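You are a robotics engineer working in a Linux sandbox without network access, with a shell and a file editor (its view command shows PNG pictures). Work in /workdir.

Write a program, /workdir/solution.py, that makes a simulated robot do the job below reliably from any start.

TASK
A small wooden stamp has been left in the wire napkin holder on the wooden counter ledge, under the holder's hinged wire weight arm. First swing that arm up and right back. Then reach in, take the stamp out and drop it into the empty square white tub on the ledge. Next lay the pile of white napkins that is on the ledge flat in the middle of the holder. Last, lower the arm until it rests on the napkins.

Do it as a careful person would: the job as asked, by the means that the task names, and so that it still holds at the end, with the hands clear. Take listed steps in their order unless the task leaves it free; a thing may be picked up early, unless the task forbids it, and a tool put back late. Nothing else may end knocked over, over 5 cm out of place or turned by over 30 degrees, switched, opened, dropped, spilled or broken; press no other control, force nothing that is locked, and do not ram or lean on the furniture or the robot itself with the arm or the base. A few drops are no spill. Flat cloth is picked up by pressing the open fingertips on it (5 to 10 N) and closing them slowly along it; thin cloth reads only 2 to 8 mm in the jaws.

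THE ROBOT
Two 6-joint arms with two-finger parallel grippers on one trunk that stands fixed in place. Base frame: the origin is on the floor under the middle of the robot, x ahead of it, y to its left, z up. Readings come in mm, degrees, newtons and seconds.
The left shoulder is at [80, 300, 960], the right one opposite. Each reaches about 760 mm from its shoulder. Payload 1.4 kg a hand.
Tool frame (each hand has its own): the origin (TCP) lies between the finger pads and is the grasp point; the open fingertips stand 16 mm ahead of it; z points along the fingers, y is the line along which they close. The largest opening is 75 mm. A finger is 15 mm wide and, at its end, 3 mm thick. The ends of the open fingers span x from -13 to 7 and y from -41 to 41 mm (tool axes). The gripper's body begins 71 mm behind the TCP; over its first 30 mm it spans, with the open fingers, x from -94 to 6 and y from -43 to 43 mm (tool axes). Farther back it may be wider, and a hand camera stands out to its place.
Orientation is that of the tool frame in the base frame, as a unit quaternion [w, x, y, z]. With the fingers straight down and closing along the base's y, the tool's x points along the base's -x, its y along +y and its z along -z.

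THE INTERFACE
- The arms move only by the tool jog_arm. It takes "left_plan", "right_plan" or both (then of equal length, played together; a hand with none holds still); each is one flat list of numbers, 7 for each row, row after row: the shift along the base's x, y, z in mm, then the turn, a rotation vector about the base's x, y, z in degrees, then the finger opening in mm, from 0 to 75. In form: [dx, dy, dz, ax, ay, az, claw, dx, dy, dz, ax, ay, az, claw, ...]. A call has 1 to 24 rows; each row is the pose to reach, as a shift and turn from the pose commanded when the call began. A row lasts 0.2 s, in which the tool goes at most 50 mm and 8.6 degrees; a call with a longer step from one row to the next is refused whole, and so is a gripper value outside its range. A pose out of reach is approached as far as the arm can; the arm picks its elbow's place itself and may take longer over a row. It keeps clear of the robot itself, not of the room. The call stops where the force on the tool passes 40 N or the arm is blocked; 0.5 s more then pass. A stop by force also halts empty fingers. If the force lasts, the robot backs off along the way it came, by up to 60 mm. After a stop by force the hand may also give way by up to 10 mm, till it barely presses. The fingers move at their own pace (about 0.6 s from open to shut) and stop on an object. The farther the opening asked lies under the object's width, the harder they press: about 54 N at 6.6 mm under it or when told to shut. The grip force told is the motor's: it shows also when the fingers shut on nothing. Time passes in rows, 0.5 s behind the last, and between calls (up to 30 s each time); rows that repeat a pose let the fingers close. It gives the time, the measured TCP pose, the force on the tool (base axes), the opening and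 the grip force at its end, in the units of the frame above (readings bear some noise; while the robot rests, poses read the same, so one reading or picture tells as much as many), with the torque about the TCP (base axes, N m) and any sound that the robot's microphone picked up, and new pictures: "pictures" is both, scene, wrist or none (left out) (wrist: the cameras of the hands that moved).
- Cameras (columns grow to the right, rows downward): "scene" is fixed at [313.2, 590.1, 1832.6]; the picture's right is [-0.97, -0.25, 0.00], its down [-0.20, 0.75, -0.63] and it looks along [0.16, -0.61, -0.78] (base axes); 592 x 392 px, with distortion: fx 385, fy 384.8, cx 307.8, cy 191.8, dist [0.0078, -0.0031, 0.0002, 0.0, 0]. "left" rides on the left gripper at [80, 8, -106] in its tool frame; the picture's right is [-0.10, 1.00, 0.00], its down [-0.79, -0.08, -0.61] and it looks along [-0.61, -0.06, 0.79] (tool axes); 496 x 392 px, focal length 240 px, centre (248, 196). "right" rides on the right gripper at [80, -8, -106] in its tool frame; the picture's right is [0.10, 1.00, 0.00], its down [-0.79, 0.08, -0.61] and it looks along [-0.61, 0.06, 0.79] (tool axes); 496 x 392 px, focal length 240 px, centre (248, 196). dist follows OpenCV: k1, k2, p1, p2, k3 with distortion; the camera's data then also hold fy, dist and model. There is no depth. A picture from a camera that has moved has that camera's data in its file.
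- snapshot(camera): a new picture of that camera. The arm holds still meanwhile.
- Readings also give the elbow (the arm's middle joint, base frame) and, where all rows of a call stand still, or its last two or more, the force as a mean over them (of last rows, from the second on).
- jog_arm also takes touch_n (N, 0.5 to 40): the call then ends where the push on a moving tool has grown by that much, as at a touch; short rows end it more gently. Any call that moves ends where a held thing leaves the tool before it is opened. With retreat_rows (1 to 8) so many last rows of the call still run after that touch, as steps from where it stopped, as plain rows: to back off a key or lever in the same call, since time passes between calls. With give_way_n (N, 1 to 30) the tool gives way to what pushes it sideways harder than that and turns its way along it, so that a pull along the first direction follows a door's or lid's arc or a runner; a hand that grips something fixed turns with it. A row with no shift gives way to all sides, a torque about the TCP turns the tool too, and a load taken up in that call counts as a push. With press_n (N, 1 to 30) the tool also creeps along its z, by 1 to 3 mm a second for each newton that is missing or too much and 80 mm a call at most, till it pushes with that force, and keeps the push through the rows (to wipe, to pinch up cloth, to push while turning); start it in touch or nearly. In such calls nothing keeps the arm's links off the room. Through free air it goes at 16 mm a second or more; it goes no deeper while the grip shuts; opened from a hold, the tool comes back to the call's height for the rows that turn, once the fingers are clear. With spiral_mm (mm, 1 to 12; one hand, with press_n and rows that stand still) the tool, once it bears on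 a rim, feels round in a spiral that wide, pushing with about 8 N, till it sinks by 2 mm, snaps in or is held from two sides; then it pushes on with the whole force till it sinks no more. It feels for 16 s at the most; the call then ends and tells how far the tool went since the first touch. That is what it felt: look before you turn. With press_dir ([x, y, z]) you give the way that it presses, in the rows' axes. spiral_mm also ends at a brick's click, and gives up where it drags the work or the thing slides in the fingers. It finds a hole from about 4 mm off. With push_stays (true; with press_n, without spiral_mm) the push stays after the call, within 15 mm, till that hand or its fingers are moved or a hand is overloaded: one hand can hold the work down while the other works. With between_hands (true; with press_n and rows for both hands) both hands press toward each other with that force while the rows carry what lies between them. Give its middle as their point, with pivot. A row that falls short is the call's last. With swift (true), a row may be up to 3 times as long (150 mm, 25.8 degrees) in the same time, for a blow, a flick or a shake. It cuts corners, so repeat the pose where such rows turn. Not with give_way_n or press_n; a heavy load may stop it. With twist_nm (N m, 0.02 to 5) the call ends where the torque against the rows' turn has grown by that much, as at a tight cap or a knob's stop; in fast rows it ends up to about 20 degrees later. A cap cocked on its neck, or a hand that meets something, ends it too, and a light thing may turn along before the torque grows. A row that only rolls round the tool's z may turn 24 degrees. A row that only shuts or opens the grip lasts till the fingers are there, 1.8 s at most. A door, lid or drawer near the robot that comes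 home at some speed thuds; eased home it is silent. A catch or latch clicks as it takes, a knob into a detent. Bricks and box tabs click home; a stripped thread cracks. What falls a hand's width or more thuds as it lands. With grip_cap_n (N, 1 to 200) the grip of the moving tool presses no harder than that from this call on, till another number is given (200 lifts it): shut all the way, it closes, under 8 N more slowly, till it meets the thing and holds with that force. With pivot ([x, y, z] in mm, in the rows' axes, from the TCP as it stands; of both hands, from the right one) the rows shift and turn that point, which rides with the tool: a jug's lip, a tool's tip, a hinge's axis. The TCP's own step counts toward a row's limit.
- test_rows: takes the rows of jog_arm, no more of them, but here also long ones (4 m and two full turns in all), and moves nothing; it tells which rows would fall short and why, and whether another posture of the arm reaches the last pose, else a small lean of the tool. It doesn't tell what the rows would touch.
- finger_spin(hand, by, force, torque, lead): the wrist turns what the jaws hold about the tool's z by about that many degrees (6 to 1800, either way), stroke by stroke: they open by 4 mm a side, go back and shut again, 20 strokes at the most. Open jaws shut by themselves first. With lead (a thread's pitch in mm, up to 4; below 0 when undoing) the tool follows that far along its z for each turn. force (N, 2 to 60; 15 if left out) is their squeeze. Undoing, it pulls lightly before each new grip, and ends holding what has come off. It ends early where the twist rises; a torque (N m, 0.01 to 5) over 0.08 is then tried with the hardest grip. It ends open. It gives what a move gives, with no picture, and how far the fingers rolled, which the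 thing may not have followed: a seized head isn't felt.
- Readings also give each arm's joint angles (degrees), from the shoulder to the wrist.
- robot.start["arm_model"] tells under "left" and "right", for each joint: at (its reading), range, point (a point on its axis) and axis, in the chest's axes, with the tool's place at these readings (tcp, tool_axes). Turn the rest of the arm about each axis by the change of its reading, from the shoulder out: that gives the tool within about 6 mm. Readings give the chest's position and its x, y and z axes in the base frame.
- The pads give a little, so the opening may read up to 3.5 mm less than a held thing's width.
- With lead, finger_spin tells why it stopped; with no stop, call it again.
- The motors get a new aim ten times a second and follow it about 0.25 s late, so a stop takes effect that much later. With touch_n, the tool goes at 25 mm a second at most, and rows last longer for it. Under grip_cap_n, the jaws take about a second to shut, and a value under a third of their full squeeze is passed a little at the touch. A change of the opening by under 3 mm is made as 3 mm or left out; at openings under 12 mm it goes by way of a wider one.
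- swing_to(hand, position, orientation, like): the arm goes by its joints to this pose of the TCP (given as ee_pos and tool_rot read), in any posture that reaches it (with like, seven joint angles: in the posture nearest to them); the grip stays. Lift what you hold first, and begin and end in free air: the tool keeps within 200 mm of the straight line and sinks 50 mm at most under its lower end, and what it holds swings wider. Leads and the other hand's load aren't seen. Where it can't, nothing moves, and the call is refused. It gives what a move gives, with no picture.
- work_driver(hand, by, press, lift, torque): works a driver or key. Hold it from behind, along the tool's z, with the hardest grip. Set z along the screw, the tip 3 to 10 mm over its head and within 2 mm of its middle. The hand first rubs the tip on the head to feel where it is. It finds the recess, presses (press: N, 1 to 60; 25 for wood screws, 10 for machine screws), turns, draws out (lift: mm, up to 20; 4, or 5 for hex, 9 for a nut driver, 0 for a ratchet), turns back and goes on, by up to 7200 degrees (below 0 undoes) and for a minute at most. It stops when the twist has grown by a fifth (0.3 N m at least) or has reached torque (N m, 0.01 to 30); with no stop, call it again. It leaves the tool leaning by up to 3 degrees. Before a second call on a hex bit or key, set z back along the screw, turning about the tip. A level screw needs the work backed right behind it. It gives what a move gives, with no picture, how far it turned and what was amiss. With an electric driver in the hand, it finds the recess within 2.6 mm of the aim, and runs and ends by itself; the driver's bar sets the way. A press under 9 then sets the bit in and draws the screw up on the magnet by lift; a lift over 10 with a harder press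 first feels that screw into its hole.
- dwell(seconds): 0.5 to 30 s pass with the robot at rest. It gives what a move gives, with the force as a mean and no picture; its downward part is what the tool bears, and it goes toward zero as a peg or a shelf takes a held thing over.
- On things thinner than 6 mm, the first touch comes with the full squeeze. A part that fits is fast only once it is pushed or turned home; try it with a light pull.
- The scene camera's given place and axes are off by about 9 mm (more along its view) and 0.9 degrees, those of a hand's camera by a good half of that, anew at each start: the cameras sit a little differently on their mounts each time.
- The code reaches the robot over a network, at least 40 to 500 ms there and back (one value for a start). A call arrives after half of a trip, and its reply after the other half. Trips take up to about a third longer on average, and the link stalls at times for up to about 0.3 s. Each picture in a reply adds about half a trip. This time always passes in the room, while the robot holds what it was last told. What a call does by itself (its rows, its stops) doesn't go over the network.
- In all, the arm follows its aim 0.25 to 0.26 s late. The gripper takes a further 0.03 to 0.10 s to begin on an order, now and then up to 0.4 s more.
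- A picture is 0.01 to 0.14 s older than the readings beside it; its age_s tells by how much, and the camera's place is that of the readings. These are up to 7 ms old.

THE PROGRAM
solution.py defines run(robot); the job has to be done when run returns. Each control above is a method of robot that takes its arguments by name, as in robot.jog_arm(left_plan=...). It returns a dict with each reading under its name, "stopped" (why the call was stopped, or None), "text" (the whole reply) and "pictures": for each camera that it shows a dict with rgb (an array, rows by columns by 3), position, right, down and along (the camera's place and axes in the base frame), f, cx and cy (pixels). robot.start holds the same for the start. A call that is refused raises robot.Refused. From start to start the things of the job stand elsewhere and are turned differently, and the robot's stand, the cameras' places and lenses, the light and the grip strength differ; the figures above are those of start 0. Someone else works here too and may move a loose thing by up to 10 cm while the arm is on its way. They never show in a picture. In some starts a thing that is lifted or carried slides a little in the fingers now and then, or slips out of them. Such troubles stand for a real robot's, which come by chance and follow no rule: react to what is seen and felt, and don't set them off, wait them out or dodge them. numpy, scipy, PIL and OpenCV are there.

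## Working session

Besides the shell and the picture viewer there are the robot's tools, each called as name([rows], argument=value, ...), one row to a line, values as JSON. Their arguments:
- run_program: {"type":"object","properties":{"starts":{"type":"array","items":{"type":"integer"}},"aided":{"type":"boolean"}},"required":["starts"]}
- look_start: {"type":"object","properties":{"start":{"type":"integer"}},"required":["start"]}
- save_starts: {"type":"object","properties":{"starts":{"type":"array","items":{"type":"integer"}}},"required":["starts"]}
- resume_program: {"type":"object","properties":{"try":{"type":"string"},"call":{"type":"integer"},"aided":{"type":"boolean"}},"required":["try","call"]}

Start 0 reads:
clock: 0.0
left_ee_pos: [306.0, 297.8, 884.5]
left_tool_rot: [0.002, 0.005, 1.0, -0.003]
left_ft_force: [0.4, -1.2, -0.4]
left_moment: [0.0, -0.02, -0.03]
left_width: 75.1
left_gripper_force: 0.0
left_joint angles: [0.3, 7.9, 0.0, 118.4, 53.5, 89.7, -0.3]
left_elbow: [115.8, 300.0, 1221.8]
right_ee_pos: [306.0, -299.6, 884.2]
right_tool_rot: [0.001, -0.005, 1.0, -0.003]
right_ft_force: [-0.4, -0.4, 0.4]
right_moment: [0.0, 0.02, 0.03]
right_width: 75.1
right_gripper_force: 0.1
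right_joint angles: [0.3, 8.0, 0.0, 118.4, 53.5, 90.3, -0.3]
right_elbow: [116.9, -300.0, 1221.1]
chest position: [0.0, -0.2, 960.2]
chest axes: [[1.0, 0.0, 0.0], [0.0, 1.0, 0.0], [0.0, 0.0, 1.0]]
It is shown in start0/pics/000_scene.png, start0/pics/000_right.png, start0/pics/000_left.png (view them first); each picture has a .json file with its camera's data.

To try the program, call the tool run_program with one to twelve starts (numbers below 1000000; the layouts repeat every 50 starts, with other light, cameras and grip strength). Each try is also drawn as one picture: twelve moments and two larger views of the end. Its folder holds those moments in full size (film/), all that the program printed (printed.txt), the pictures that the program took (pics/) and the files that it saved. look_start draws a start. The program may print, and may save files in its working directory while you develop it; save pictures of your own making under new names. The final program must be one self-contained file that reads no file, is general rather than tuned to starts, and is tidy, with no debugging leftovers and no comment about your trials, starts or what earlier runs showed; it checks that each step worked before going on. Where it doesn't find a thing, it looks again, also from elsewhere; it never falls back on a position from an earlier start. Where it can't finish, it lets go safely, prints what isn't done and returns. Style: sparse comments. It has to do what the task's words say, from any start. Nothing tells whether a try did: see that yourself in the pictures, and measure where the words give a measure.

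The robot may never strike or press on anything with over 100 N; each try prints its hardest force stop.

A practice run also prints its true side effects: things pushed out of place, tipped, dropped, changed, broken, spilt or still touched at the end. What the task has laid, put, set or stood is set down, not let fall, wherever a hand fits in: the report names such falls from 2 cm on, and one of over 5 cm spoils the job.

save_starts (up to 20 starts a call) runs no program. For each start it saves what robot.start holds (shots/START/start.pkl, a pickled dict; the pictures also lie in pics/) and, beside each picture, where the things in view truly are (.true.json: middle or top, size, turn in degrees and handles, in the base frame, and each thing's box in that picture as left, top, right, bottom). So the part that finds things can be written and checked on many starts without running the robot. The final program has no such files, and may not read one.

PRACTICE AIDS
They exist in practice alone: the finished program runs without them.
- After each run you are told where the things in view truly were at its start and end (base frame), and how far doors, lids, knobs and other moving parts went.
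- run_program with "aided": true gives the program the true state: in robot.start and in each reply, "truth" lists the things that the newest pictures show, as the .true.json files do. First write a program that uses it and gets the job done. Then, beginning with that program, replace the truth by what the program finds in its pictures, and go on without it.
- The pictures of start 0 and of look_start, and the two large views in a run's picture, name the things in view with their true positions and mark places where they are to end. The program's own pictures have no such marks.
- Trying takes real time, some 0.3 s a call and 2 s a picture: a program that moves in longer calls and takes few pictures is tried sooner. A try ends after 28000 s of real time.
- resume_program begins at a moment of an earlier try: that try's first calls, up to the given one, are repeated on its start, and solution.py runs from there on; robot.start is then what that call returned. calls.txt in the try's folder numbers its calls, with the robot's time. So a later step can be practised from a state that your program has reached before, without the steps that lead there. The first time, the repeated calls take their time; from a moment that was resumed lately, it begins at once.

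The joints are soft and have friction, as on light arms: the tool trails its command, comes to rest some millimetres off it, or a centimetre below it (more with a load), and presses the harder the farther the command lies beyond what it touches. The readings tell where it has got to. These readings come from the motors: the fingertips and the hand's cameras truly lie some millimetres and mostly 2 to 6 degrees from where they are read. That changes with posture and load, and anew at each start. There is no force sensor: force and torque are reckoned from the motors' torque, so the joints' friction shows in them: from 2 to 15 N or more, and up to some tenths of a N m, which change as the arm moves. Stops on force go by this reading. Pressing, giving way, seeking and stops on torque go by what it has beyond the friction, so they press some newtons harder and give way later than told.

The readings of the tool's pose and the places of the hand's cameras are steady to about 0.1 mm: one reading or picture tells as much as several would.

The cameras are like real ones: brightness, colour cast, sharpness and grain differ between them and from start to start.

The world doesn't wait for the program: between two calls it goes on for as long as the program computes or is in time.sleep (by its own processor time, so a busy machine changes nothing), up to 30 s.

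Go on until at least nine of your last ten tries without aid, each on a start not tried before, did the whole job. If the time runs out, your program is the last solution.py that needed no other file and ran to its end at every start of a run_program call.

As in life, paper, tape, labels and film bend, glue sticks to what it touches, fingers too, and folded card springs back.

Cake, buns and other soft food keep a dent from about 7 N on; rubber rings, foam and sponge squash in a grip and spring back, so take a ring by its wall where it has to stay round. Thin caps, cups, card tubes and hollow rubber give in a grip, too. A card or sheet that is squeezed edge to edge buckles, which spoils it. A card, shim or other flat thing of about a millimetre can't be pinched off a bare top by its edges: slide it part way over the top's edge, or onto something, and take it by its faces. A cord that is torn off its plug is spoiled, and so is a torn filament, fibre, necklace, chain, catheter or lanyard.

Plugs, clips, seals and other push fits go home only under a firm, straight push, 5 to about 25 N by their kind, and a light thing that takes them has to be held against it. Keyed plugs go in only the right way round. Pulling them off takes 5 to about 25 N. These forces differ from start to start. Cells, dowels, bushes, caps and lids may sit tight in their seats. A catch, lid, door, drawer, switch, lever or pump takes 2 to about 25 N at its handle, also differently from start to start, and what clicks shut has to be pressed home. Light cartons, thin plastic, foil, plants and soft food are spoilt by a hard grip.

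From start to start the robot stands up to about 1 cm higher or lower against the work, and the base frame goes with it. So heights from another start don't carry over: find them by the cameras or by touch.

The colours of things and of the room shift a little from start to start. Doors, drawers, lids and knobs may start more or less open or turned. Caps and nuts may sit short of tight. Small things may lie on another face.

```bash
cd /workdir; ls -laR . | head -50; cat start0/pics/*.json; nproc; free -g; python3 -c "import cv2, scipy, numpy; print(cv2.__version__, scipy.__version__, numpy.__version__)"; pip list 2>/dev/null
```

```text
.:
total 16
drwxr-xr-x  4 agent agent 4096 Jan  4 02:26 .
drwxr-xr-x 22 root  root  4096 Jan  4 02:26 ..
drwxr-xr-x  2 agent agent 4096 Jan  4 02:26 pics
drwxr-xr-x  3 agent agent 4096 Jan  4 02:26 start0

./pics:
total 8
drwxr-xr-x 2 agent agent 4096 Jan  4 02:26 .
drwxr-xr-x 4 agent agent 4096 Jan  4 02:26 ..

./start0:
total 12
drwxr-xr-x 3 agent agent 4096 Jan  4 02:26 .
drwxr-xr-x 4 agent agent 4096 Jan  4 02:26 ..
drwxr-xr-x 2 agent agent 4096 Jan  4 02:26 pics

./start0/pics:
total 848
drwxr-xr-x 2 agent agent   4096 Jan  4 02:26 .
drwxr-xr-x 3 agent agent   4096 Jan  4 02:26 ..
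-rw-r--r-- 1 agent agent    197 Jan  1  1970 000_left.json
-rw-r--r-- 1 agent agent 247916 Jan  1  1970 000_left.png
-rw-r--r-- 1 agent agent    197 Jan  1  1970 000_right.json
-rw-r--r-- 1 agent agent 208930 Jan  1  1970 000_right.png
-rw-r--r-- 1 agent agent    271 Jan  1  1970 000_scene.json
-rw-r--r-- 1 agent agent 383190 Jan  1  1970 000_scene.png
{"position": [228.1, 306.9, 990.6], "right": [0.1084, 0.9941, -0.0051], "down": [0.7843, -0.0823, 0.6149], "along": [0.6108, -0.0706, -0.7886], "f": 239.6, "cx": 248.0, "cy": 196.0, "age_s": 0.055}{"position": [226.1, -307.5, 991.4], "right": [-0.1076, 0.9942, -0.0043], "down": [0.7849, 0.0875, 0.6135], "along": [0.6103, 0.0626, -0.7897], "f": 239.6, "cx": 248.0, "cy": 196.0, "age_s": 0.042}{"position": [313.2, 590.1, 1832.6], "right": [-0.9676, -0.2527, 0.0], "down": [-0.1966, 0.753, -0.6279], "along": [0.1586, -0.6075, -0.7783], "f": 385.0, "cx": 307.8, "cy": 191.8, "fy": 384.8, "dist": [0.0078, -0.0031, 0.0002, 0.0, 0], "model": "radial", "age_s": 0.071}2
               total        used        free      shared  buff/cache   available
Mem:               3           0           3           0           0           3
Swap:              0           0           0
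4.12.0 1.16.1 2.3.5
```

View /workdir/start0/pics/000_scene.png

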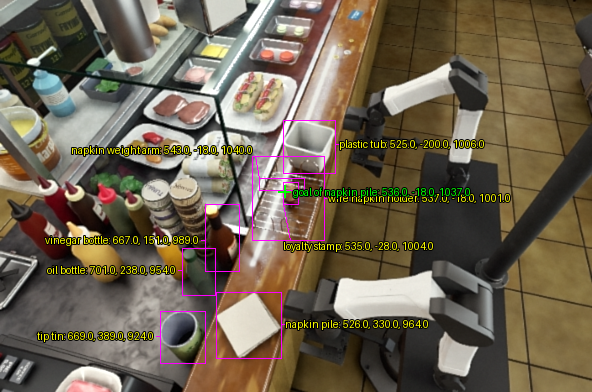

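View /workdir/start0/pics/000_right.png

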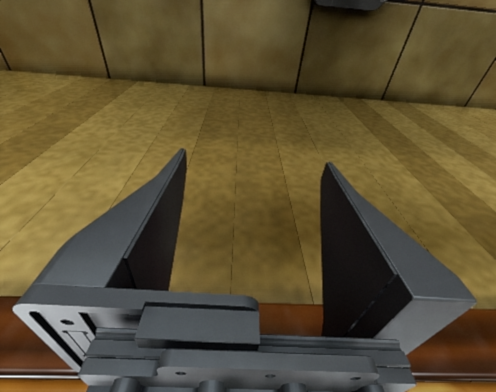

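View /workdir/start0/pics/000_left.png

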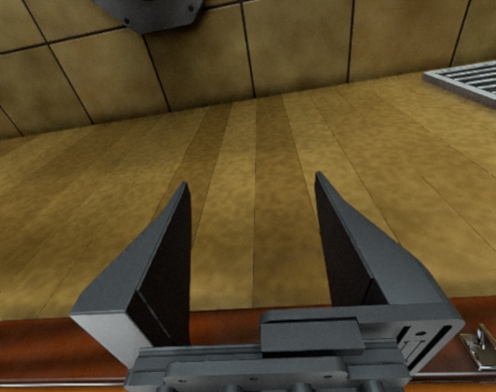

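save_starts(starts=[0,1,2,3,4,5,6,7,8,9,10,11,12,13,14,15,16,17,18,19])

```text
shots/0: start.pkl, pics/000_scene.true.json, pics/000_right.true.json, pics/000_left.true.json
shots/1: start.pkl, pics/000_scene.true.json, pics/000_right.true.json, pics/000_left.true.json
shots/2: start.pkl, pics/000_scene.true.json, pics/000_right.true.json, pics/000_left.true.json
shots/3: start.pkl, pics/000_scene.true.json, pics/000_right.true.json, pics/000_left.true.json
shots/4: start.pkl, pics/000_scene.true.json, pics/000_right.true.json, pics/000_left.true.json
shots/5: start.pkl, pics/000_scene.true.json, pics/000_right.true.json, pics/000_left.true.json
shots/6: start.pkl, pics/000_scene.true.json, pics/000_right.true.json, pics/000_left.true.json
shots/7: start.pkl, pics/000_scene.true.json, pics/000_right.true.json, pics/000_left.true.json
shots/8: start.pkl, pics/000_scene.true.json, pics/000_right.true.json, pics/000_left.true.json
shots/9: start.pkl, pics/000_scene.true.json, pics/000_right.true.json, pics/000_left.true.json
shots/10: start.pkl, pics/000_scene.true.json, pics/000_right.true.json, pics/000_left.true.json
shots/11: start.pkl, pics/000_scene.true.json, pics/000_right.true.json, pics/000_left.true.json
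shots/12: start.pkl, pics/000_scene.true.json, pics/000_right.true.json, pics/000_left.true.json
shots/13: start.pkl, pics/000_scene.true.json, pics/000_right.true.json, pics/000_left.true.json
shots/14: start.pkl, pics/000_scene.true.json, pics/000_right.true.json, pics/000_left.true.json
shots/15: start.pkl, pics/000_scene.true.json, pics/000_right.true.json, pics/000_left.true.json
shots/16: start.pkl, pics/000_scene.true.json, pics/000_right.true.json, pics/000_left.true.json
shots/17: start.pkl, pics/000_scene.true.json, pics/000_right.true.json, pics/000_left.true.json
shots/18: start.pkl, pics/000_scene.true.json, pics/000_right.true.json, pics/000_left.true.json
shots/19: start.pkl, pics/000_scene.true.json, pics/000_right.true.json, pics/000_left.true.json
```

look_start(start=1)

```text
clock: 0.0
left_ee_pos: [304.6, 298.2, 885.1]
left_tool_rot: [-0.002, 0.004, 1.0, -0.002]
left_ft_force: [0.1, -0.5, 0.2]
left_moment: [0.06, 0.03, -0.03]
left_width: 75.1
left_gripper_force: 0.1
left_joint angles: [0.3, 7.9, 0.0, 118.3, 54.0, 89.8, -0.1]
left_elbow: [116.1, 300.0, 1222.0]
right_ee_pos: [397.0, -299.8, 884.6]
right_tool_rot: [0.001, -0.004, 1.0, -0.003]
right_ft_force: [-0.2, 1.0, -0.2]
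right_moment: [0.0, 0.0, -0.02]
right_width: 75.1
right_gripper_force: 0.0
right_joint angles: [0.3, 26.7, 0.0, 93.4, 59.8, 90.4, -0.3]
right_elbow: [198.1, -299.1, 1196.1]
chest position: [-0.0, 0.2, 960.0]
chest axes: [[1.0, 0.0, 0.0], [0.0, 1.0, 0.0], [0.0, 0.0, 1.0]]
pictures: runs/002_start1/pics/000_scene.png, runs/002_start1/pics/000_right.png, runs/002_start1/pics/000_left.png
```

save_starts(starts=[20,21,22,23,24,25,26,27,28,29,30,31,32,33,34,35,36,37,38,39])

```text
shots/20: start.pkl, pics/000_scene.true.json, pics/000_right.true.json, pics/000_left.true.json
shots/21: start.pkl, pics/000_scene.true.json, pics/000_right.true.json, pics/000_left.true.json
shots/22: start.pkl, pics/000_scene.true.json, pics/000_right.true.json, pics/000_left.true.json
shots/23: start.pkl, pics/000_scene.true.json, pics/000_right.true.json, pics/000_left.true.json
shots/24: start.pkl, pics/000_scene.true.json, pics/000_right.true.json, pics/000_left.true.json
shots/25: start.pkl, pics/000_scene.true.json, pics/000_right.true.json, pics/000_left.true.json
shots/26: start.pkl, pics/000_scene.true.json, pics/000_right.true.json, pics/000_left.true.json
shots/27: start.pkl, pics/000_scene.true.json, pics/000_right.true.json, pics/000_left.true.json
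shots/28: start.pkl, pics/000_scene.true.json, pics/000_right.true.json, pics/000_left.true.json
shots/29: start.pkl, pics/000_scene.true.json, pics/000_right.true.json, pics/000_left.true.json
shots/30: start.pkl, pics/000_scene.true.json, pics/000_right.true.json, pics/000_left.true.json
shots/31: start.pkl, pics/000_scene.true.json, pics/000_right.true.json, pics/000_left.true.json
shots/32: start.pkl, pics/000_scene.true.json, pics/000_right.true.json, pics/000_left.true.json
shots/33: start.pkl, pics/000_scene.true.json, pics/000_right.true.json, pics/000_left.true.json
shots/34: start.pkl, pics/000_scene.true.json, pics/000_right.true.json, pics/000_left.true.json
shots/35: start.pkl, pics/000_scene.true.json, pics/000_right.true.json, pics/000_left.true.json
shots/36: start.pkl, pics/000_scene.true.json, pics/000_right.true.json, pics/000_left.true.json
shots/37: start.pkl, pics/000_scene.true.json, pics/000_right.true.json, pics/000_left.true.json
shots/38: start.pkl, pics/000_scene.true.json, pics/000_right.true.json, pics/000_left.true.json
shots/39: start.pkl, pics/000_scene.true.json, pics/000_right.true.json, pics/000_left.true.json
```

save_starts(starts=[40,41,42,43,44,45,46,47,48,49])

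```text
shots/40: start.pkl, pics/000_scene.true.json, pics/000_right.true.json, pics/000_left.true.json
shots/41: start.pkl, pics/000_scene.true.json, pics/000_right.true.json, pics/000_left.true.json
shots/42: start.pkl, pics/000_scene.true.json, pics/000_right.true.json, pics/000_left.true.json
shots/43: start.pkl, pics/000_scene.true.json, pics/000_right.true.json, pics/000_left.true.json
shots/44: start.pkl, pics/000_scene.true.json, pics/000_right.true.json, pics/000_left.true.json
shots/45: start.pkl, pics/000_scene.true.json, pics/000_right.true.json, pics/000_left.true.json
shots/46: start.pkl, pics/000_scene.true.json, pics/000_right.true.json, pics/000_left.true.json
shots/47: start.pkl, pics/000_scene.true.json, pics/000_right.true.json, pics/000_left.true.json
shots/48: start.pkl, pics/000_scene.true.json, pics/000_right.true.json, pics/000_left.true.json
shots/49: start.pkl, pics/000_scene.true.json, pics/000_right.true.json, pics/000_left.true.json
```

```bash
cd /workdir; cat shots/0/pics/*.true.json; echo; python3 -c "
import pickle
d=pickle.load(open('shots/0/start.pkl','rb'))
for k,v in d.items():
    if k=='pictures':
        for c,p in v.items(): print(c,{a:(b if a!='rgb' else b.shape) for a,b in p.items()})
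    else: print(repr(k),':',v)
"
```

```text
{"time_s": 0.0, "things": [{"name": "napkin weight arm", "centre": [543.0, -18.0, 1040.0], "moves": "turns", "axis": [-0.01, 1.0, 0.0], "pivot": [612.0, -17.0, 1031.0], "now": 32.1, "shut_open": [0.0, 130.0]}, {"name": "loyalty stamp", "centre": [535.0, -28.0, 1004.0], "size": [34.0, 34.0, 68.0], "yaw": 1.0, "tilt": 0, "foot_top_z": [970.0, 1038.0]}, {"name": "plastic tub", "centre": [525.0, -200.0, 1006.0], "size": [110.0, 120.0, 100.0], "yaw": 83.0, "tilt": 0, "foot_top_z": [956.0, 1056.0]}, {"name": "napkin pile", "centre": [526.0, 330.0, 964.0], "size": [100.0, 105.0, 16.0], "yaw": 50.0, "tilt": 0, "foot_top_z": [956.0, 972.0]}, {"name": "wire napkin holder", "centre": [537.0, -18.0, 1001.0], "size": [155.0, 204.0, 90.0], "yaw": 1.0, "tilt": 0, "foot_top_z": [956.0, 1047.0]}, {"name": "tip tin", "centre": [669.0, 389.0, 924.0], "size": [80.0, 80.0, 125.0], "yaw": -49.0, "tilt": 0, "foot_top_z": [861.0, 986.0]}, {"name": "vinegar bottle", "centre": [667.0, 151.0, 989.0], "size": [66.0, 66.0, 256.0], "yaw": -54.0, "tilt": 0, "foot_top_z": [861.0, 1117.0]}, {"name": "oil bottle", "centre": [701.0, 238.0, 954.0], "size": [50.0, 50.0, 185.0], "yaw": 1.0, "tilt": 0, "foot_top_z": [861.0, 1046.0]}]}{"time_s": 0.0, "things": [{"name": "napkin weight arm", "centre": [543.0, -18.0, 1040.0], "moves": "turns", "axis": [-0.01, 1.0, 0.0], "pivot": [612.0, -17.0, 1031.0], "now": 32.1, "shut_open": [0.0, 130.0]}, {"name": "loyalty stamp", "centre": [535.0, -28.0, 1004.0], "size": [34.0, 34.0, 68.0], "yaw": 1.0, "tilt": 0, "foot_top_z": [970.0, 1038.0]}, {"name": "plastic tub", "centre": [525.0, -200.0, 1006.0], "size": [110.0, 120.0, 100.0], "yaw": 83.0, "tilt": 0, "foot_top_z": [956.0, 1056.0]}, {"name": "napkin pile", "centre": [526.0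, 330.0, 964.0], "size": [100.0, 105.0, 16.0], "yaw": 50.0, "tilt": 0, "foot_top_z": [956.0, 972.0]}, {"name": "wire napkin holder", "centre": [537.0, -18.0, 1001.0], "size": [155.0, 204.0, 90.0], "yaw": 1.0, "tilt": 0, "foot_top_z": [956.0, 1047.0]}, {"name": "tip tin", "centre": [669.0, 389.0, 924.0], "size": [80.0, 80.0, 125.0], "yaw": -49.0, "tilt": 0, "foot_top_z": [861.0, 986.0]}, {"name": "vinegar bottle", "centre": [667.0, 151.0, 989.0], "size": [66.0, 66.0, 256.0], "yaw": -54.0, "tilt": 0, "foot_top_z": [861.0, 1117.0]}, {"name": "oil bottle", "centre": [701.0, 238.0, 954.0], "size": [50.0, 50.0, 185.0], "yaw": 1.0, "tilt": 0, "foot_top_z": [861.0, 1046.0]}]}{"time_s": 0.0, "things": [{"name": "napkin weight arm", "centre": [543.0, -18.0, 1040.0], "moves": "turns", "axis": [-0.01, 1.0, 0.0], "pivot": [612.0, -17.0, 1031.0], "now": 32.1, "shut_open": [0.0, 130.0], "box": [259, 178, 304, 190]}, {"name": "loyalty stamp", "centre": [535.0, -28.0, 1004.0], "size": [34.0, 34.0, 68.0], "yaw": 1.0, "tilt": 0, "foot_top_z": [970.0, 1038.0], "box": [283, 182, 298, 204]}, {"name": "plastic tub", "centre": [525.0, -200.0, 1006.0], "size": [110.0, 120.0, 100.0], "yaw": 83.0, "tilt": 0, "foot_top_z": [956.0, 1056.0], "box": [283, 120, 335, 173]}, {"name": "napkin pile", "centre": [526.0, 330.0, 964.0], "size": [100.0, 105.0, 16.0], "yaw": 50.0, "tilt": 0, "foot_top_z": [956.0, 972.0], "box": [216, 292, 281, 358]}, {"name": "wire napkin holder", "centre": [537.0, -18.0, 1001.0], "size": [155.0, 204.0, 90.0], "yaw": 1.0, "tilt": 0, "foot_top_z": [956.0, 1047.0], "box": [252, 156, 324, 240]}, {"name": "tip tin", "centre": [669.0, 389.0, 924.0], "size": [80.0, 80.0, 125.0], "yaw": -49.0, "tilt": 0, "foot_top_z": [861.0, 986.0], "box": [160, 311, 205, 363]}, {"name": "vinegar bottle",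 "centre": [667.0, 151.0, 989.0], "size": [66.0, 66.0, 256.0], "yaw": -54.0, "tilt": 0, "foot_top_z": [861.0, 1117.0], "box": [205, 204, 239, 271]}, {"name": "oil bottle", "centre": [701.0, 238.0, 954.0], "size": [50.0, 50.0, 185.0], "yaw": 1.0, "tilt": 0, "foot_top_z": [861.0, 1046.0], "box": [182, 248, 215, 295]}]}
'stopped' : None
'text' : clock: 0.0
left_ee_pos: [306.0, 297.8, 884.5]
left_tool_rot: [0.002, 0.005, 1.0, -0.003]
left_ft_force: [0.4, -1.2, -0.4]
left_moment: [0.0, -0.02, -0.03]
left_width: 75.1
left_gripper_force: 0.0
left_joint angles: [0.3, 7.9, 0.0, 118.4, 53.5, 89.7, -0.3]
left_elbow: [115.8, 300.0, 1221.8]
right_ee_pos: [306.0, -299.6, 884.2]
right_tool_rot: [0.001, -0.005, 1.0, -0.003]
right_ft_force: [-0.4, -0.4, 0.4]
right_moment: [0.0, 0.02, 0.03]
right_width: 75.1
right_gripper_force: 0.1
right_joint angles: [0.3, 8.0, 0.0, 118.4, 53.5, 90.3, -0.3]
right_elbow: [116.9, -300.0, 1221.1]
chest position: [0.0, -0.2, 960.2]
chest axes: [[1.0, 0.0, 0.0], [0.0, 1.0, 0.0], [0.0, 0.0, 1.0]]
'clock' : 0.0
'left_ee_pos' : [306.0, 297.8, 884.5]
'left_tool_rot' : [0.002, 0.005, 1.0, -0.003]
'left_ft_force' : [0.4, -1.2, -0.4]
'left_moment' : [0.0, -0.02, -0.03]
'left_width' : 75.1
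'left_gripper_force' : 0.0
'left_joint angles' : [0.3, 7.9, 0.0, 118.4, 53.5, 89.7, -0.3]
'left_elbow' : [115.8, 300.0, 1221.8]
'right_ee_pos' : [306.0, -299.6, 884.2]
'right_tool_rot' : [0.001, -0.005, 1.0, -0.003]
'right_ft_force' : [-0.4, -0.4, 0.4]
'right_moment' : [0.0, 0.02, 0.03]
'right_width' : 75.1
'right_gripper_force' : 0.1
'right_joint angles' : [0.3, 8.0, 0.0, 118.4, 53.5, 90.3, -0.3]
'right_elbow' : [116.9, -300.0, 1221.1]
'chest position' : [0.0, -0.2, 960.2]
'chest axes' : [[1.0, 0.0, 0.0], [0.0, 1.0, 0.0], [0.0, 0.0, 1.0]]
scene {'position': array([ 313.2,  590.1, 1832.6]), 'right': array([-0.9676, -0.2527,  0.    ]), 'down': array([-0.1966,  0.753 , -0.6279]), 'along': array([ 0.1586, -0.6075, -0.7783]), 'f': 385.0, 'cx': 307.8, 'cy': 191.8, 'fy': 384.8, 'dist': array([ 0.0078, -0.0031,  0.0002,  0.    ,  0.    ]), 'model': 'radial', 'age_s': 0.071, 'rgb': (392, 592, 3)}
right {'position': array([ 226.1, -307.5,  991.4]), 'right': array([-0.1076,  0.9942, -0.0043]), 'down': array([0.7849, 0.0875, 0.6135]), 'along': array([ 0.6103,  0.0626, -0.7897]), 'f': 239.6, 'cx': 248.0, 'cy': 196.0, 'age_s': 0.042, 'rgb': (392, 496, 3)}
left {'position': array([228.1, 306.9, 990.6]), 'right': array([ 0.1084,  0.9941, -0.0051]), 'down': array([ 0.7843, -0.0823,  0.6149]), 'along': array([ 0.6108, -0.0706, -0.7886]), 'f': 239.6, 'cx': 248.0, 'cy': 196.0, 'age_s': 0.055, 'rgb': (392, 496, 3)}
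'arm_model' : {'left': {'at': [0.33, 7.89, 0.0, 118.39, 53.54, 89.66, -0.28], 'range': [[-148.0, 173.0], [-88.0, 118.0], [0.0, 0.0], [2.0, 175.0], [-88.0, 88.0], [2.0, 178.0], [-118.0, 118.0]], 'point': [[60.0, 300.0, -40.9], [80.0, 299.9, 0.0], [80.0, 299.9, 0.0], [116.2, 299.7, 261.5], [349.2, 298.3, 164.9], [389.0, 298.1, 91.0], [349.6, 298.1, 55.6]], 'axis': [[0.0, 0.0, -1.0], [0.0057, 1.0, 0.0], [0.0, 0.0, 0.0], [0.0057, 1.0, 0.0], [0.0057, 1.0, 0.0], [1.0, -0.0057, 0.003], [-0.003, 0.0059, 1.0]], 'slides': [False, False, False, False, False, False, False], 'tcp': [306.0, 297.8, -75.6], 'tool_axes': [[-0.9999, 0.0106, -0.0031], [0.0107, 0.9999, -0.0059], [0.003, -0.0059, -1.0]]}, 'right': {'at': [0.3, 7.95, 0.0, 118.37, 53.55, 90.25, -0.3], 'range': [[-148.0, 173.0], [-88.0, 118.0], [0.0, 0.0], [2.0, 175.0], [-88.0, 88.0], [2.0, 178.0], [-118.0, 118.0]], 'point': [[60.0, -300.0, -40.9], [80.0, -299.9, 0.0], [80.0, -299.9, 0.0], [116.5, -299.7, 261.5], [349.5, -298.5, 164.7], [389.1, -298.3, 90.8], [349.7, -298.6, 55.4]], 'axis': [[0.0, 0.0, 1.0], [-0.0052, 1.0, 0.0], [0.0, 0.0, 0.0], [-0.0052, 1.0, 0.0], [-0.0052, 1.0, 0.0], [-1.0, -0.0052, -0.0023], [0.0023, -0.0044, -1.0]], 'slides': [False, False, False, False, False, False, False], 'tcp': [306.0, -299.7, -75.7], 'tool_axes': [[-0.9999, -0.0105, -0.0022], [-0.0105, 0.9999, -0.0045], [0.0023, -0.0044, -1.0]]}}
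```

View /workdir/runs/002_start1/pics/000_scene.png

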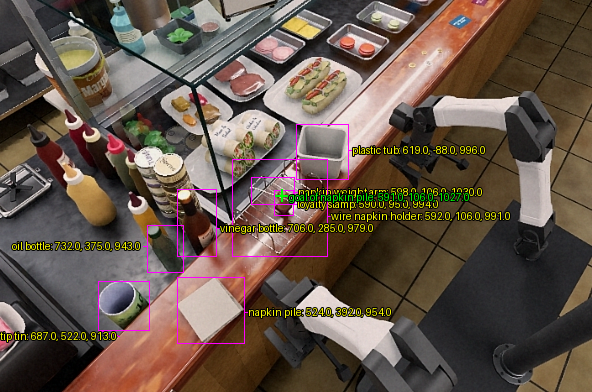

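```bash
cd /workdir; cat > tab.py <<'E'
import json,pickle,numpy as np
for s in range(50):
    t={x['name']:x for x in json.load(open(f'shots/{s}/pics/000_scene.true.json'))['things']}
    d=pickle.load(open(f'shots/{s}/start.pkl','rb'))
    def f(n):
        x=t.get(n)
        if not x: return n+' none'
        return f"{[int(v) for v in x['centre']]} {[int(v) for v in x['size']]} y{x['yaw']:.0f}"
    a=t.get('napkin weight arm')
    print(s,'H',f('wire napkin holder'),'| S',f('loyalty stamp'),t['loyalty stamp']['tilt'],'| T',f('plastic tub'),'| N',f('napkin pile'),'| A',[int(v) for v in a['pivot']],a['now'],a['shut_open'][1], [int(v) for v in d['left_ee_pos']],[int(v) for v in d['right_ee_pos']], len(t))
E
python3 tab.py
python3 -c "
import cv2,numpy as np
ims=[cv2.imread(f'shots/{s}/pics/000_scene.png') for s in range(2,11)]
cv2.imwrite('pics/m1.png',np.vstack([np.hstack(ims[i*3:i*3+3]) for i in range(3)]))
im=cv2.imread('shots/0/pics/000_scene.png')
cv2.imwrite('pics/z0.png',cv2.resize(im[110:260,220:370],None,fx=6,fy=6,interpolation=cv2.INTER_CUBIC))
"
```

```text
0 H [537, -18, 1001] [155, 204, 90] y1 | S [535, -28, 1004] [34, 34, 68] y1 0 | T [525, -200, 1006] [110, 120, 100] y83 | N [526, 330, 964] [100, 105, 16] y50 | A [612, -17, 1031] 32.1 130.0 [306, 297, 884] [306, -299, 884] 8
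1 H [592, 106, 991] [155, 204, 90] y6 | S [590, 95, 994] [34, 34, 68] y6 0 | T [619, -88, 996] [110, 120, 100] y-57 | N [524, 392, 954] [100, 105, 16] y84 | A [667, 113, 1021] 32.1 130.0 [304, 298, 885] [397, -299, 884] 8
2 H [552, -1, 994] [155, 204, 90] y0 | S [550, -11, 996] [34, 34, 68] y0 0 | T [555, -256, 998] [110, 120, 100] y127 | N [542, 295, 956] [100, 105, 16] y66 | A [628, -1, 1023] 32.1 130.0 [306, 301, 885] [308, -298, 885] 8
3 H [557, -4, 1006] [155, 204, 90] y3 | S [555, -14, 1008] [34, 34, 68] y3 0 | T [594, -188, 1010] [110, 120, 100] y0 | N [526, 207, 968] [100, 105, 16] y136 | A [632, 0, 1035] 32.1 130.0 [305, 301, 884] [305, -300, 884] 8
4 H [594, -8, 1007] [155, 204, 90] y-6 | S [591, -18, 1010] [34, 34, 68] y-6 0 | T [544, -250, 1012] [110, 120, 100] y-122 | N [608, 310, 970] [100, 105, 16] y135 | A [669, -16, 1037] 32.1 130.0 [397, 302, 885] [308, -302, 884] 8
5 H [530, 43, 1009] [155, 204, 90] y6 | S [529, 33, 1012] [34, 34, 68] y6 0 | T [571, -239, 1014] [110, 120, 100] y26 | N [491, 290, 972] [100, 105, 16] y-122 | A [605, 52, 1039] 32.1 130.0 [306, 300, 884] [306, -297, 884] 9
6 H [524, 28, 992] [155, 204, 90] y1 | S [522, 18, 995] [34, 34, 68] y1 0 | T [521, -282, 997] [110, 120, 100] y-50 | N [497, 341, 955] [100, 105, 16] y-125 | A [600, 29, 1022] 32.1 130.0 [301, 300, 888] [300, -245, 884] 8
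7 H [590, -22, 996] [155, 204, 90] y-5 | S [587, -32, 999] [34, 34, 68] y-5 0 | T [557, -282, 1001] [110, 120, 100] y95 | N [619, 269, 959] [100, 105, 16] y-163 | A [665, -29, 1026] 32.1 130.0 [397, 299, 885] [305, -299, 884] 8
8 H [588, 69, 1001] [155, 204, 90] y6 | S [587, 58, 1004] [34, 34, 68] y6 0 | T [642, -153, 1006] [110, 120, 100] y-3 | N [543, 435, 964] [100, 105, 16] y-99 | A [663, 77, 1031] 32.1 130.0 [305, 302, 884] [393, -298, 884] 8
9 H [586, 20, 996] [155, 204, 90] y3 | S [584, 10, 999] [34, 34, 68] y3 0 | T [621, -258, 1001] [110, 120, 100] y14 | N [545, 284, 959] [100, 105, 16] y15 | A [661, 24, 1026] 32.1 130.0 [305, 301, 885] [396, -303, 884] 8
10 H [585, -61, 994] [155, 204, 90] y-4 | S [582, -71, 996] [34, 34, 68] y-4 0 | T [572, -309, 998] [110, 120, 100] y90 | N [603, 295, 956] [100, 105, 16] y-78 | A [661, -66, 1023] 32.1 130.0 [399, 297, 885] [306, -300, 884] 8
11 H [549, -23, 1007] [155, 204, 90] y5 | S [547, -34, 1010] [34, 34, 68] y5 0 | T [556, -309, 1012] [110, 120, 100] y-14 | N [507, 267, 970] [100, 105, 16] y56 | A [624, -16, 1037] 32.1 130.0 [306, 300, 884] [305, -300, 884] 8
12 H [516, 71, 1007] [155, 204, 90] y4 | S [514, 60, 1010] [34, 34, 68] y4 0 | T [528, -197, 1012] [110, 120, 100] y-137 | N [460, 456, 970] [100, 105, 16] y50 | A [591, 75, 1037] 32.1 130.0 [305, 297, 884] [306, -299, 884] 10
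13 H [597, 62, 995] [155, 204, 90] y3 | S [595, 51, 998] [34, 34, 68] y3 0 | T [594, -137, 1000] [110, 120, 100] y168 | N [607, 259, 958] [100, 105, 16] y92 | A [673, 65, 1025] 32.1 130.0 [393, 303, 889] [396, -303, 884] 9
14 H [577, -21, 1009] [155, 204, 90] y-7 | S [573, -31, 1011] [34, 34, 68] y-7 0 | T [541, -288, 1013] [110, 120, 100] y-110 | N [583, 270, 971] [100, 105, 16] y-46 | A [652, -30, 1038] 32.1 130.0 [397, 297, 885] [305, -299, 884] 8
15 H [582, -22, 1000] [155, 204, 90] y-6 | S [579, -32, 1003] [34, 34, 68] y-6 0 | T [539, -258, 1005] [110, 120, 100] y-108 | N [591, 348, 963] [100, 105, 16] y-85 | A [657, -30, 1030] 32.1 130.0 [392, 303, 891] [306, -299, 884] 8
16 H [605, 4, 995] [155, 204, 90] y1 | S [603, -6, 997] [34, 34, 68] y1 0 | T [617, -329, 999] [110, 120, 100] y-17 | N [601, 197, 957] [100, 105, 16] y164 | A [681, 5, 1024] 32.1 130.0 [396, 300, 883] [397, -300, 884] 9
17 H [553, -45, 997] [155, 204, 90] y-5 | S [549, -55, 1000] [34, 34, 68] y-5 0 | T [532, -397, 1002] [110, 120, 100] y-18 | N [560, 284, 960] [100, 105, 16] y-40 | A [628, -51, 1027] 32.1 130.0 [305, 300, 884] [302, -300, 884] 7
18 H [592, 71, 1004] [155, 204, 90] y2 | S [590, 61, 1007] [34, 34, 68] y2 0 | T [625, -140, 1009] [110, 120, 100] y173 | N [570, 335, 967] [100, 105, 16] y62 | A [668, 74, 1034] 32.1 130.0 [398, 300, 885] [397, -302, 884] 10
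19 H [602, -36, 1006] [155, 204, 90] y0 | S [600, -46, 1008] [34, 34, 68] y0 0 | T [608, -310, 1010] [110, 120, 100] y52 | N [562, 230, 968] [100, 105, 16] y-172 | A [678, -36, 1035] 32.1 130.0 [398, 303, 885] [306, -299, 884] 8
20 H [581, 3, 991] [155, 204, 90] y2 | S [579, -7, 994] [34, 34, 68] y2 0 | T [615, -277, 996] [110, 120, 100] y87 | N [557, 343, 954] [100, 105, 16] y-29 | A [657, 6, 1021] 32.1 130.0 [304, 302, 884] [396, -303, 884] 8
21 H [532, -71, 1002] [155, 204, 90] y-5 | S [529, -81, 1005] [34, 34, 68] y-5 0 | T [487, -434, 1007] [110, 120, 100] y-123 | N [566, 223, 965] [100, 105, 16] y-95 | A [607, -77, 1032] 32.1 130.0 [305, 298, 885] [306, -300, 884] 7
22 H [559, -76, 997] [155, 204, 90] y-4 | S [556, -86, 1000] [34, 34, 68] y-4 0 | T [542, -315, 1002] [110, 120, 100] y179 | N [535, 104, 960] [100, 105, 16] y-79 | A [634, -81, 1027] 32.1 130.0 [398, 300, 885] [307, -297, 884] 8
23 H [561, -6, 992] [155, 204, 90] y-1 | S [559, -16, 995] [34, 34, 68] y-1 0 | T [531, -298, 997] [110, 120, 100] y3 | N [555, 279, 955] [100, 105, 16] y-113 | A [637, -8, 1022] 32.1 130.0 [308, 301, 884] [305, -300, 884] 8
24 H [584, 119, 1010] [155, 204, 90] y-7 | S [580, 109, 1013] [34, 34, 68] y-7 0 | T [569, -234, 1015] [110, 120, 100] y77 | N [614, 327, 973] [100, 105, 16] y-1 | A [659, 110, 1040] 32.1 130.0 [397, 297, 885] [306, -302, 884] 10
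25 H [560, 42, 998] [155, 204, 90] y4 | S [558, 32, 1000] [34, 34, 68] y4 0 | T [568, -283, 1002] [110, 120, 100] y67 | N [537, 404, 960] [100, 105, 16] y-107 | A [635, 47, 1027] 32.1 130.0 [307, 300, 885] [307, -297, 884] 8
26 H [546, 64, 1004] [155, 204, 90] y5 | S [544, 53, 1006] [34, 34, 68] y5 0 | T [584, -158, 1008] [110, 120, 100] y162 | N [491, 328, 966] [100, 105, 16] y31 | A [621, 70, 1033] 32.1 130.0 [307, 300, 885] [305, -297, 884] 9
27 H [574, 30, 998] [155, 204, 90] y0 | S [571, 20, 1001] [34, 34, 68] y0 0 | T [594, -223, 1003] [110, 120, 100] y-79 | N [553, 333, 961] [100, 105, 16] y-107 | A [649, 29, 1028] 32.1 130.0 [305, 301, 884] [305, -302, 883] 8
28 H [609, -36, 1003] [155, 204, 90] y-5 | S [606, -45, 1006] [34, 34, 68] y-5 0 | T [593, -303, 1008] [110, 120, 100] y145 | N [600, 218, 966] [100, 105, 16] y52 | A [685, -42, 1033] 32.1 130.0 [397, 299, 885] [306, -300, 884] 8
29 H [558, -59, 994] [155, 204, 90] y-3 | S [555, -69, 997] [34, 34, 68] y-3 0 | T [547, -417, 999] [110, 120, 100] y148 | N [579, 201, 957] [100, 105, 16] y7 | A [634, -63, 1024] 32.1 130.0 [305, 300, 884] [305, -299, 883] 8
30 H [566, 33, 1003] [155, 204, 90] y0 | S [563, 23, 1006] [34, 34, 68] y0 0 | T [581, -164, 1008] [110, 120, 100] y144 | N [529, 282, 966] [100, 105, 16] y86 | A [641, 34, 1033] 32.1 130.0 [304, 299, 884] [307, -300, 884] 8
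31 H [548, -60, 992] [155, 204, 90] y-7 | S [545, -70, 995] [34, 34, 68] y-7 0 | T [504, -384, 997] [110, 120, 100] y-38 | N [557, 189, 955] [100, 105, 16] y168 | A [623, -69, 1022] 32.1 130.0 [397, 297, 885] [306, -300, 884] 8
32 H [583, 10, 1004] [155, 204, 90] y-2 | S [581, 0, 1007] [34, 34, 68] y-2 0 | T [542, -207, 1009] [110, 120, 100] y-170 | N [548, 210, 967] [100, 105, 16] y92 | A [659, 7, 1034] 32.1 130.0 [396, 298, 885] [307, -300, 884] 8
33 H [604, 91, 1000] [155, 204, 90] y4 | S [602, 81, 1003] [34, 34, 68] y4 0 | T [614, -147, 1005] [110, 120, 100] y57 | N [577, 415, 963] [100, 105, 16] y36 | A [680, 96, 1030] 32.1 130.0 [396, 298, 885] [395, -299, 884] 10
34 H [567, 73, 1000] [155, 204, 90] y6 | S [566, 62, 1002] [34, 34, 68] y6 0 | T [606, -297, 1004] [110, 120, 100] y55 | N [496, 438, 962] [100, 105, 16] y-66 | A [642, 81, 1029] 32.1 130.0 [306, 302, 885] [305, -302, 884] 8
35 H [588, -12, 1009] [155, 204, 90] y-2 | S [586, -22, 1012] [34, 34, 68] y-2 0 | T [566, -288, 1014] [110, 120, 100] y33 | N [561, 219, 972] [100, 105, 16] y3 | A [664, -15, 1039] 32.1 130.0 [397, 299, 885] [306, -300, 884] 9
36 H [563, -26, 1009] [155, 204, 90] y-4 | S [560, -36, 1011] [34, 34, 68] y-4 0 | T [539, -307, 1013] [110, 120, 100] y-132 | N [536, 174, 971] [100, 105, 16] y86 | A [638, -31, 1038] 32.1 130.0 [397, 301, 885] [306, -298, 884] 10
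37 H [541, 36, 1008] [155, 204, 90] y-2 | S [538, 27, 1011] [34, 34, 68] y-2 0 | T [506, -257, 1013] [110, 120, 100] y118 | N [546, 349, 971] [100, 105, 16] y-149 | A [617, 34, 1038] 32.1 130.0 [306, 299, 885] [289, -376, 884] 7
38 H [593, 31, 1007] [155, 204, 90] y5 | S [591, 20, 1010] [34, 34, 68] y5 0 | T [622, -339, 1012] [110, 120, 100] y60 | N [539, 405, 970] [100, 105, 16] y-132 | A [668, 37, 1037] 32.1 130.0 [307, 301, 885] [397, -297, 884] 8
39 H [565, -129, 1004] [155, 204, 90] y-5 | S [562, -139, 1007] [34, 34, 68] y-5 0 | T [515, -307, 1009] [110, 120, 100] y-7 | N [580, 210, 967] [100, 105, 16] y96 | A [640, -135, 1034] 32.1 130.0 [396, 300, 884] [304, -299, 883] 8
40 H [526, 92, 993] [155, 204, 90] y5 | S [525, 82, 996] [34, 34, 68] y5 0 | T [556, -136, 998] [110, 120, 100] y42 | N [466, 416, 956] [100, 105, 16] y-158 | A [602, 99, 1023] 32.1 130.0 [305, 299, 884] [302, -298, 884] 9
41 H [580, -45, 1000] [155, 204, 90] y4 | S [578, -55, 1003] [34, 34, 68] y4 0 | T [619, -275, 1005] [110, 120, 100] y-167 | N [528, 249, 963] [100, 105, 16] y159 | A [655, -39, 1030] 32.1 130.0 [306, 298, 884] [397, -297, 884] 8
42 H [528, 60, 991] [155, 204, 90] y1 | S [526, 50, 994] [34, 34, 68] y1 0 | T [544, -198, 996] [110, 120, 100] y-39 | N [513, 324, 954] [100, 105, 16] y-170 | A [604, 62, 1021] 32.1 130.0 [304, 302, 888] [303, -300, 884] 9
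43 H [586, 2, 1005] [155, 204, 90] y7 | S [584, -9, 1007] [34, 34, 68] y7 0 | T [642, -261, 1009] [110, 120, 100] y98 | N [538, 263, 967] [100, 105, 16] y-89 | A [661, 10, 1034] 32.1 130.0 [306, 299, 885] [397, -299, 884] 8
44 H [572, -32, 991] [155, 204, 90] y-4 | S [569, -42, 993] [34, 34, 68] y-4 0 | T [557, -245, 995] [110, 120, 100] y-154 | N [587, 232, 953] [100, 105, 16] y61 | A [648, -37, 1020] 32.1 130.0 [396, 302, 886] [302, -300, 884] 8
45 H [603, 73, 993] [155, 204, 90] y5 | S [602, 63, 996] [34, 34, 68] y5 0 | T [624, -189, 998] [110, 120, 100] y153 | N [554, 317, 956] [100, 105, 16] y-172 | A [679, 80, 1023] 32.1 130.0 [305, 302, 885] [396, -297, 884] 8
46 H [601, 6, 1000] [155, 204, 90] y-3 | S [598, -3, 1003] [34, 34, 68] y-3 0 | T [596, -318, 1005] [110, 120, 100] y3 | N [583, 383, 963] [100, 105, 16] y113 | A [676, 3, 1030] 32.1 130.0 [397, 301, 886] [305, -300, 884] 8
47 H [517, 87, 1008] [155, 204, 90] y4 | S [516, 76, 1011] [34, 34, 68] y4 0 | T [554, -176, 1013] [110, 120, 100] y84 | N [519, 348, 971] [100, 105, 16] y-172 | A [593, 91, 1038] 32.1 130.0 [306, 300, 885] [305, -297, 884] 9
48 H [528, 14, 999] [155, 204, 90] y2 | S [525, 4, 1002] [34, 34, 68] y2 0 | T [522, -330, 1004] [110, 120, 100] y-64 | N [507, 203, 962] [100, 105, 16] y-146 | A [603, 16, 1029] 32.1 130.0 [304, 300, 887] [298, -246, 883] 8
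49 H [572, 38, 998] [155, 204, 90] y-2 | S [569, 28, 1001] [34, 34, 68] y-2 0 | T [571, -143, 1003] [110, 120, 100] y-80 | N [575, 266, 961] [100, 105, 16] y109 | A [647, 36, 1028] 32.1 130.0 [306, 302, 885] [306, -302, 884] 8
```

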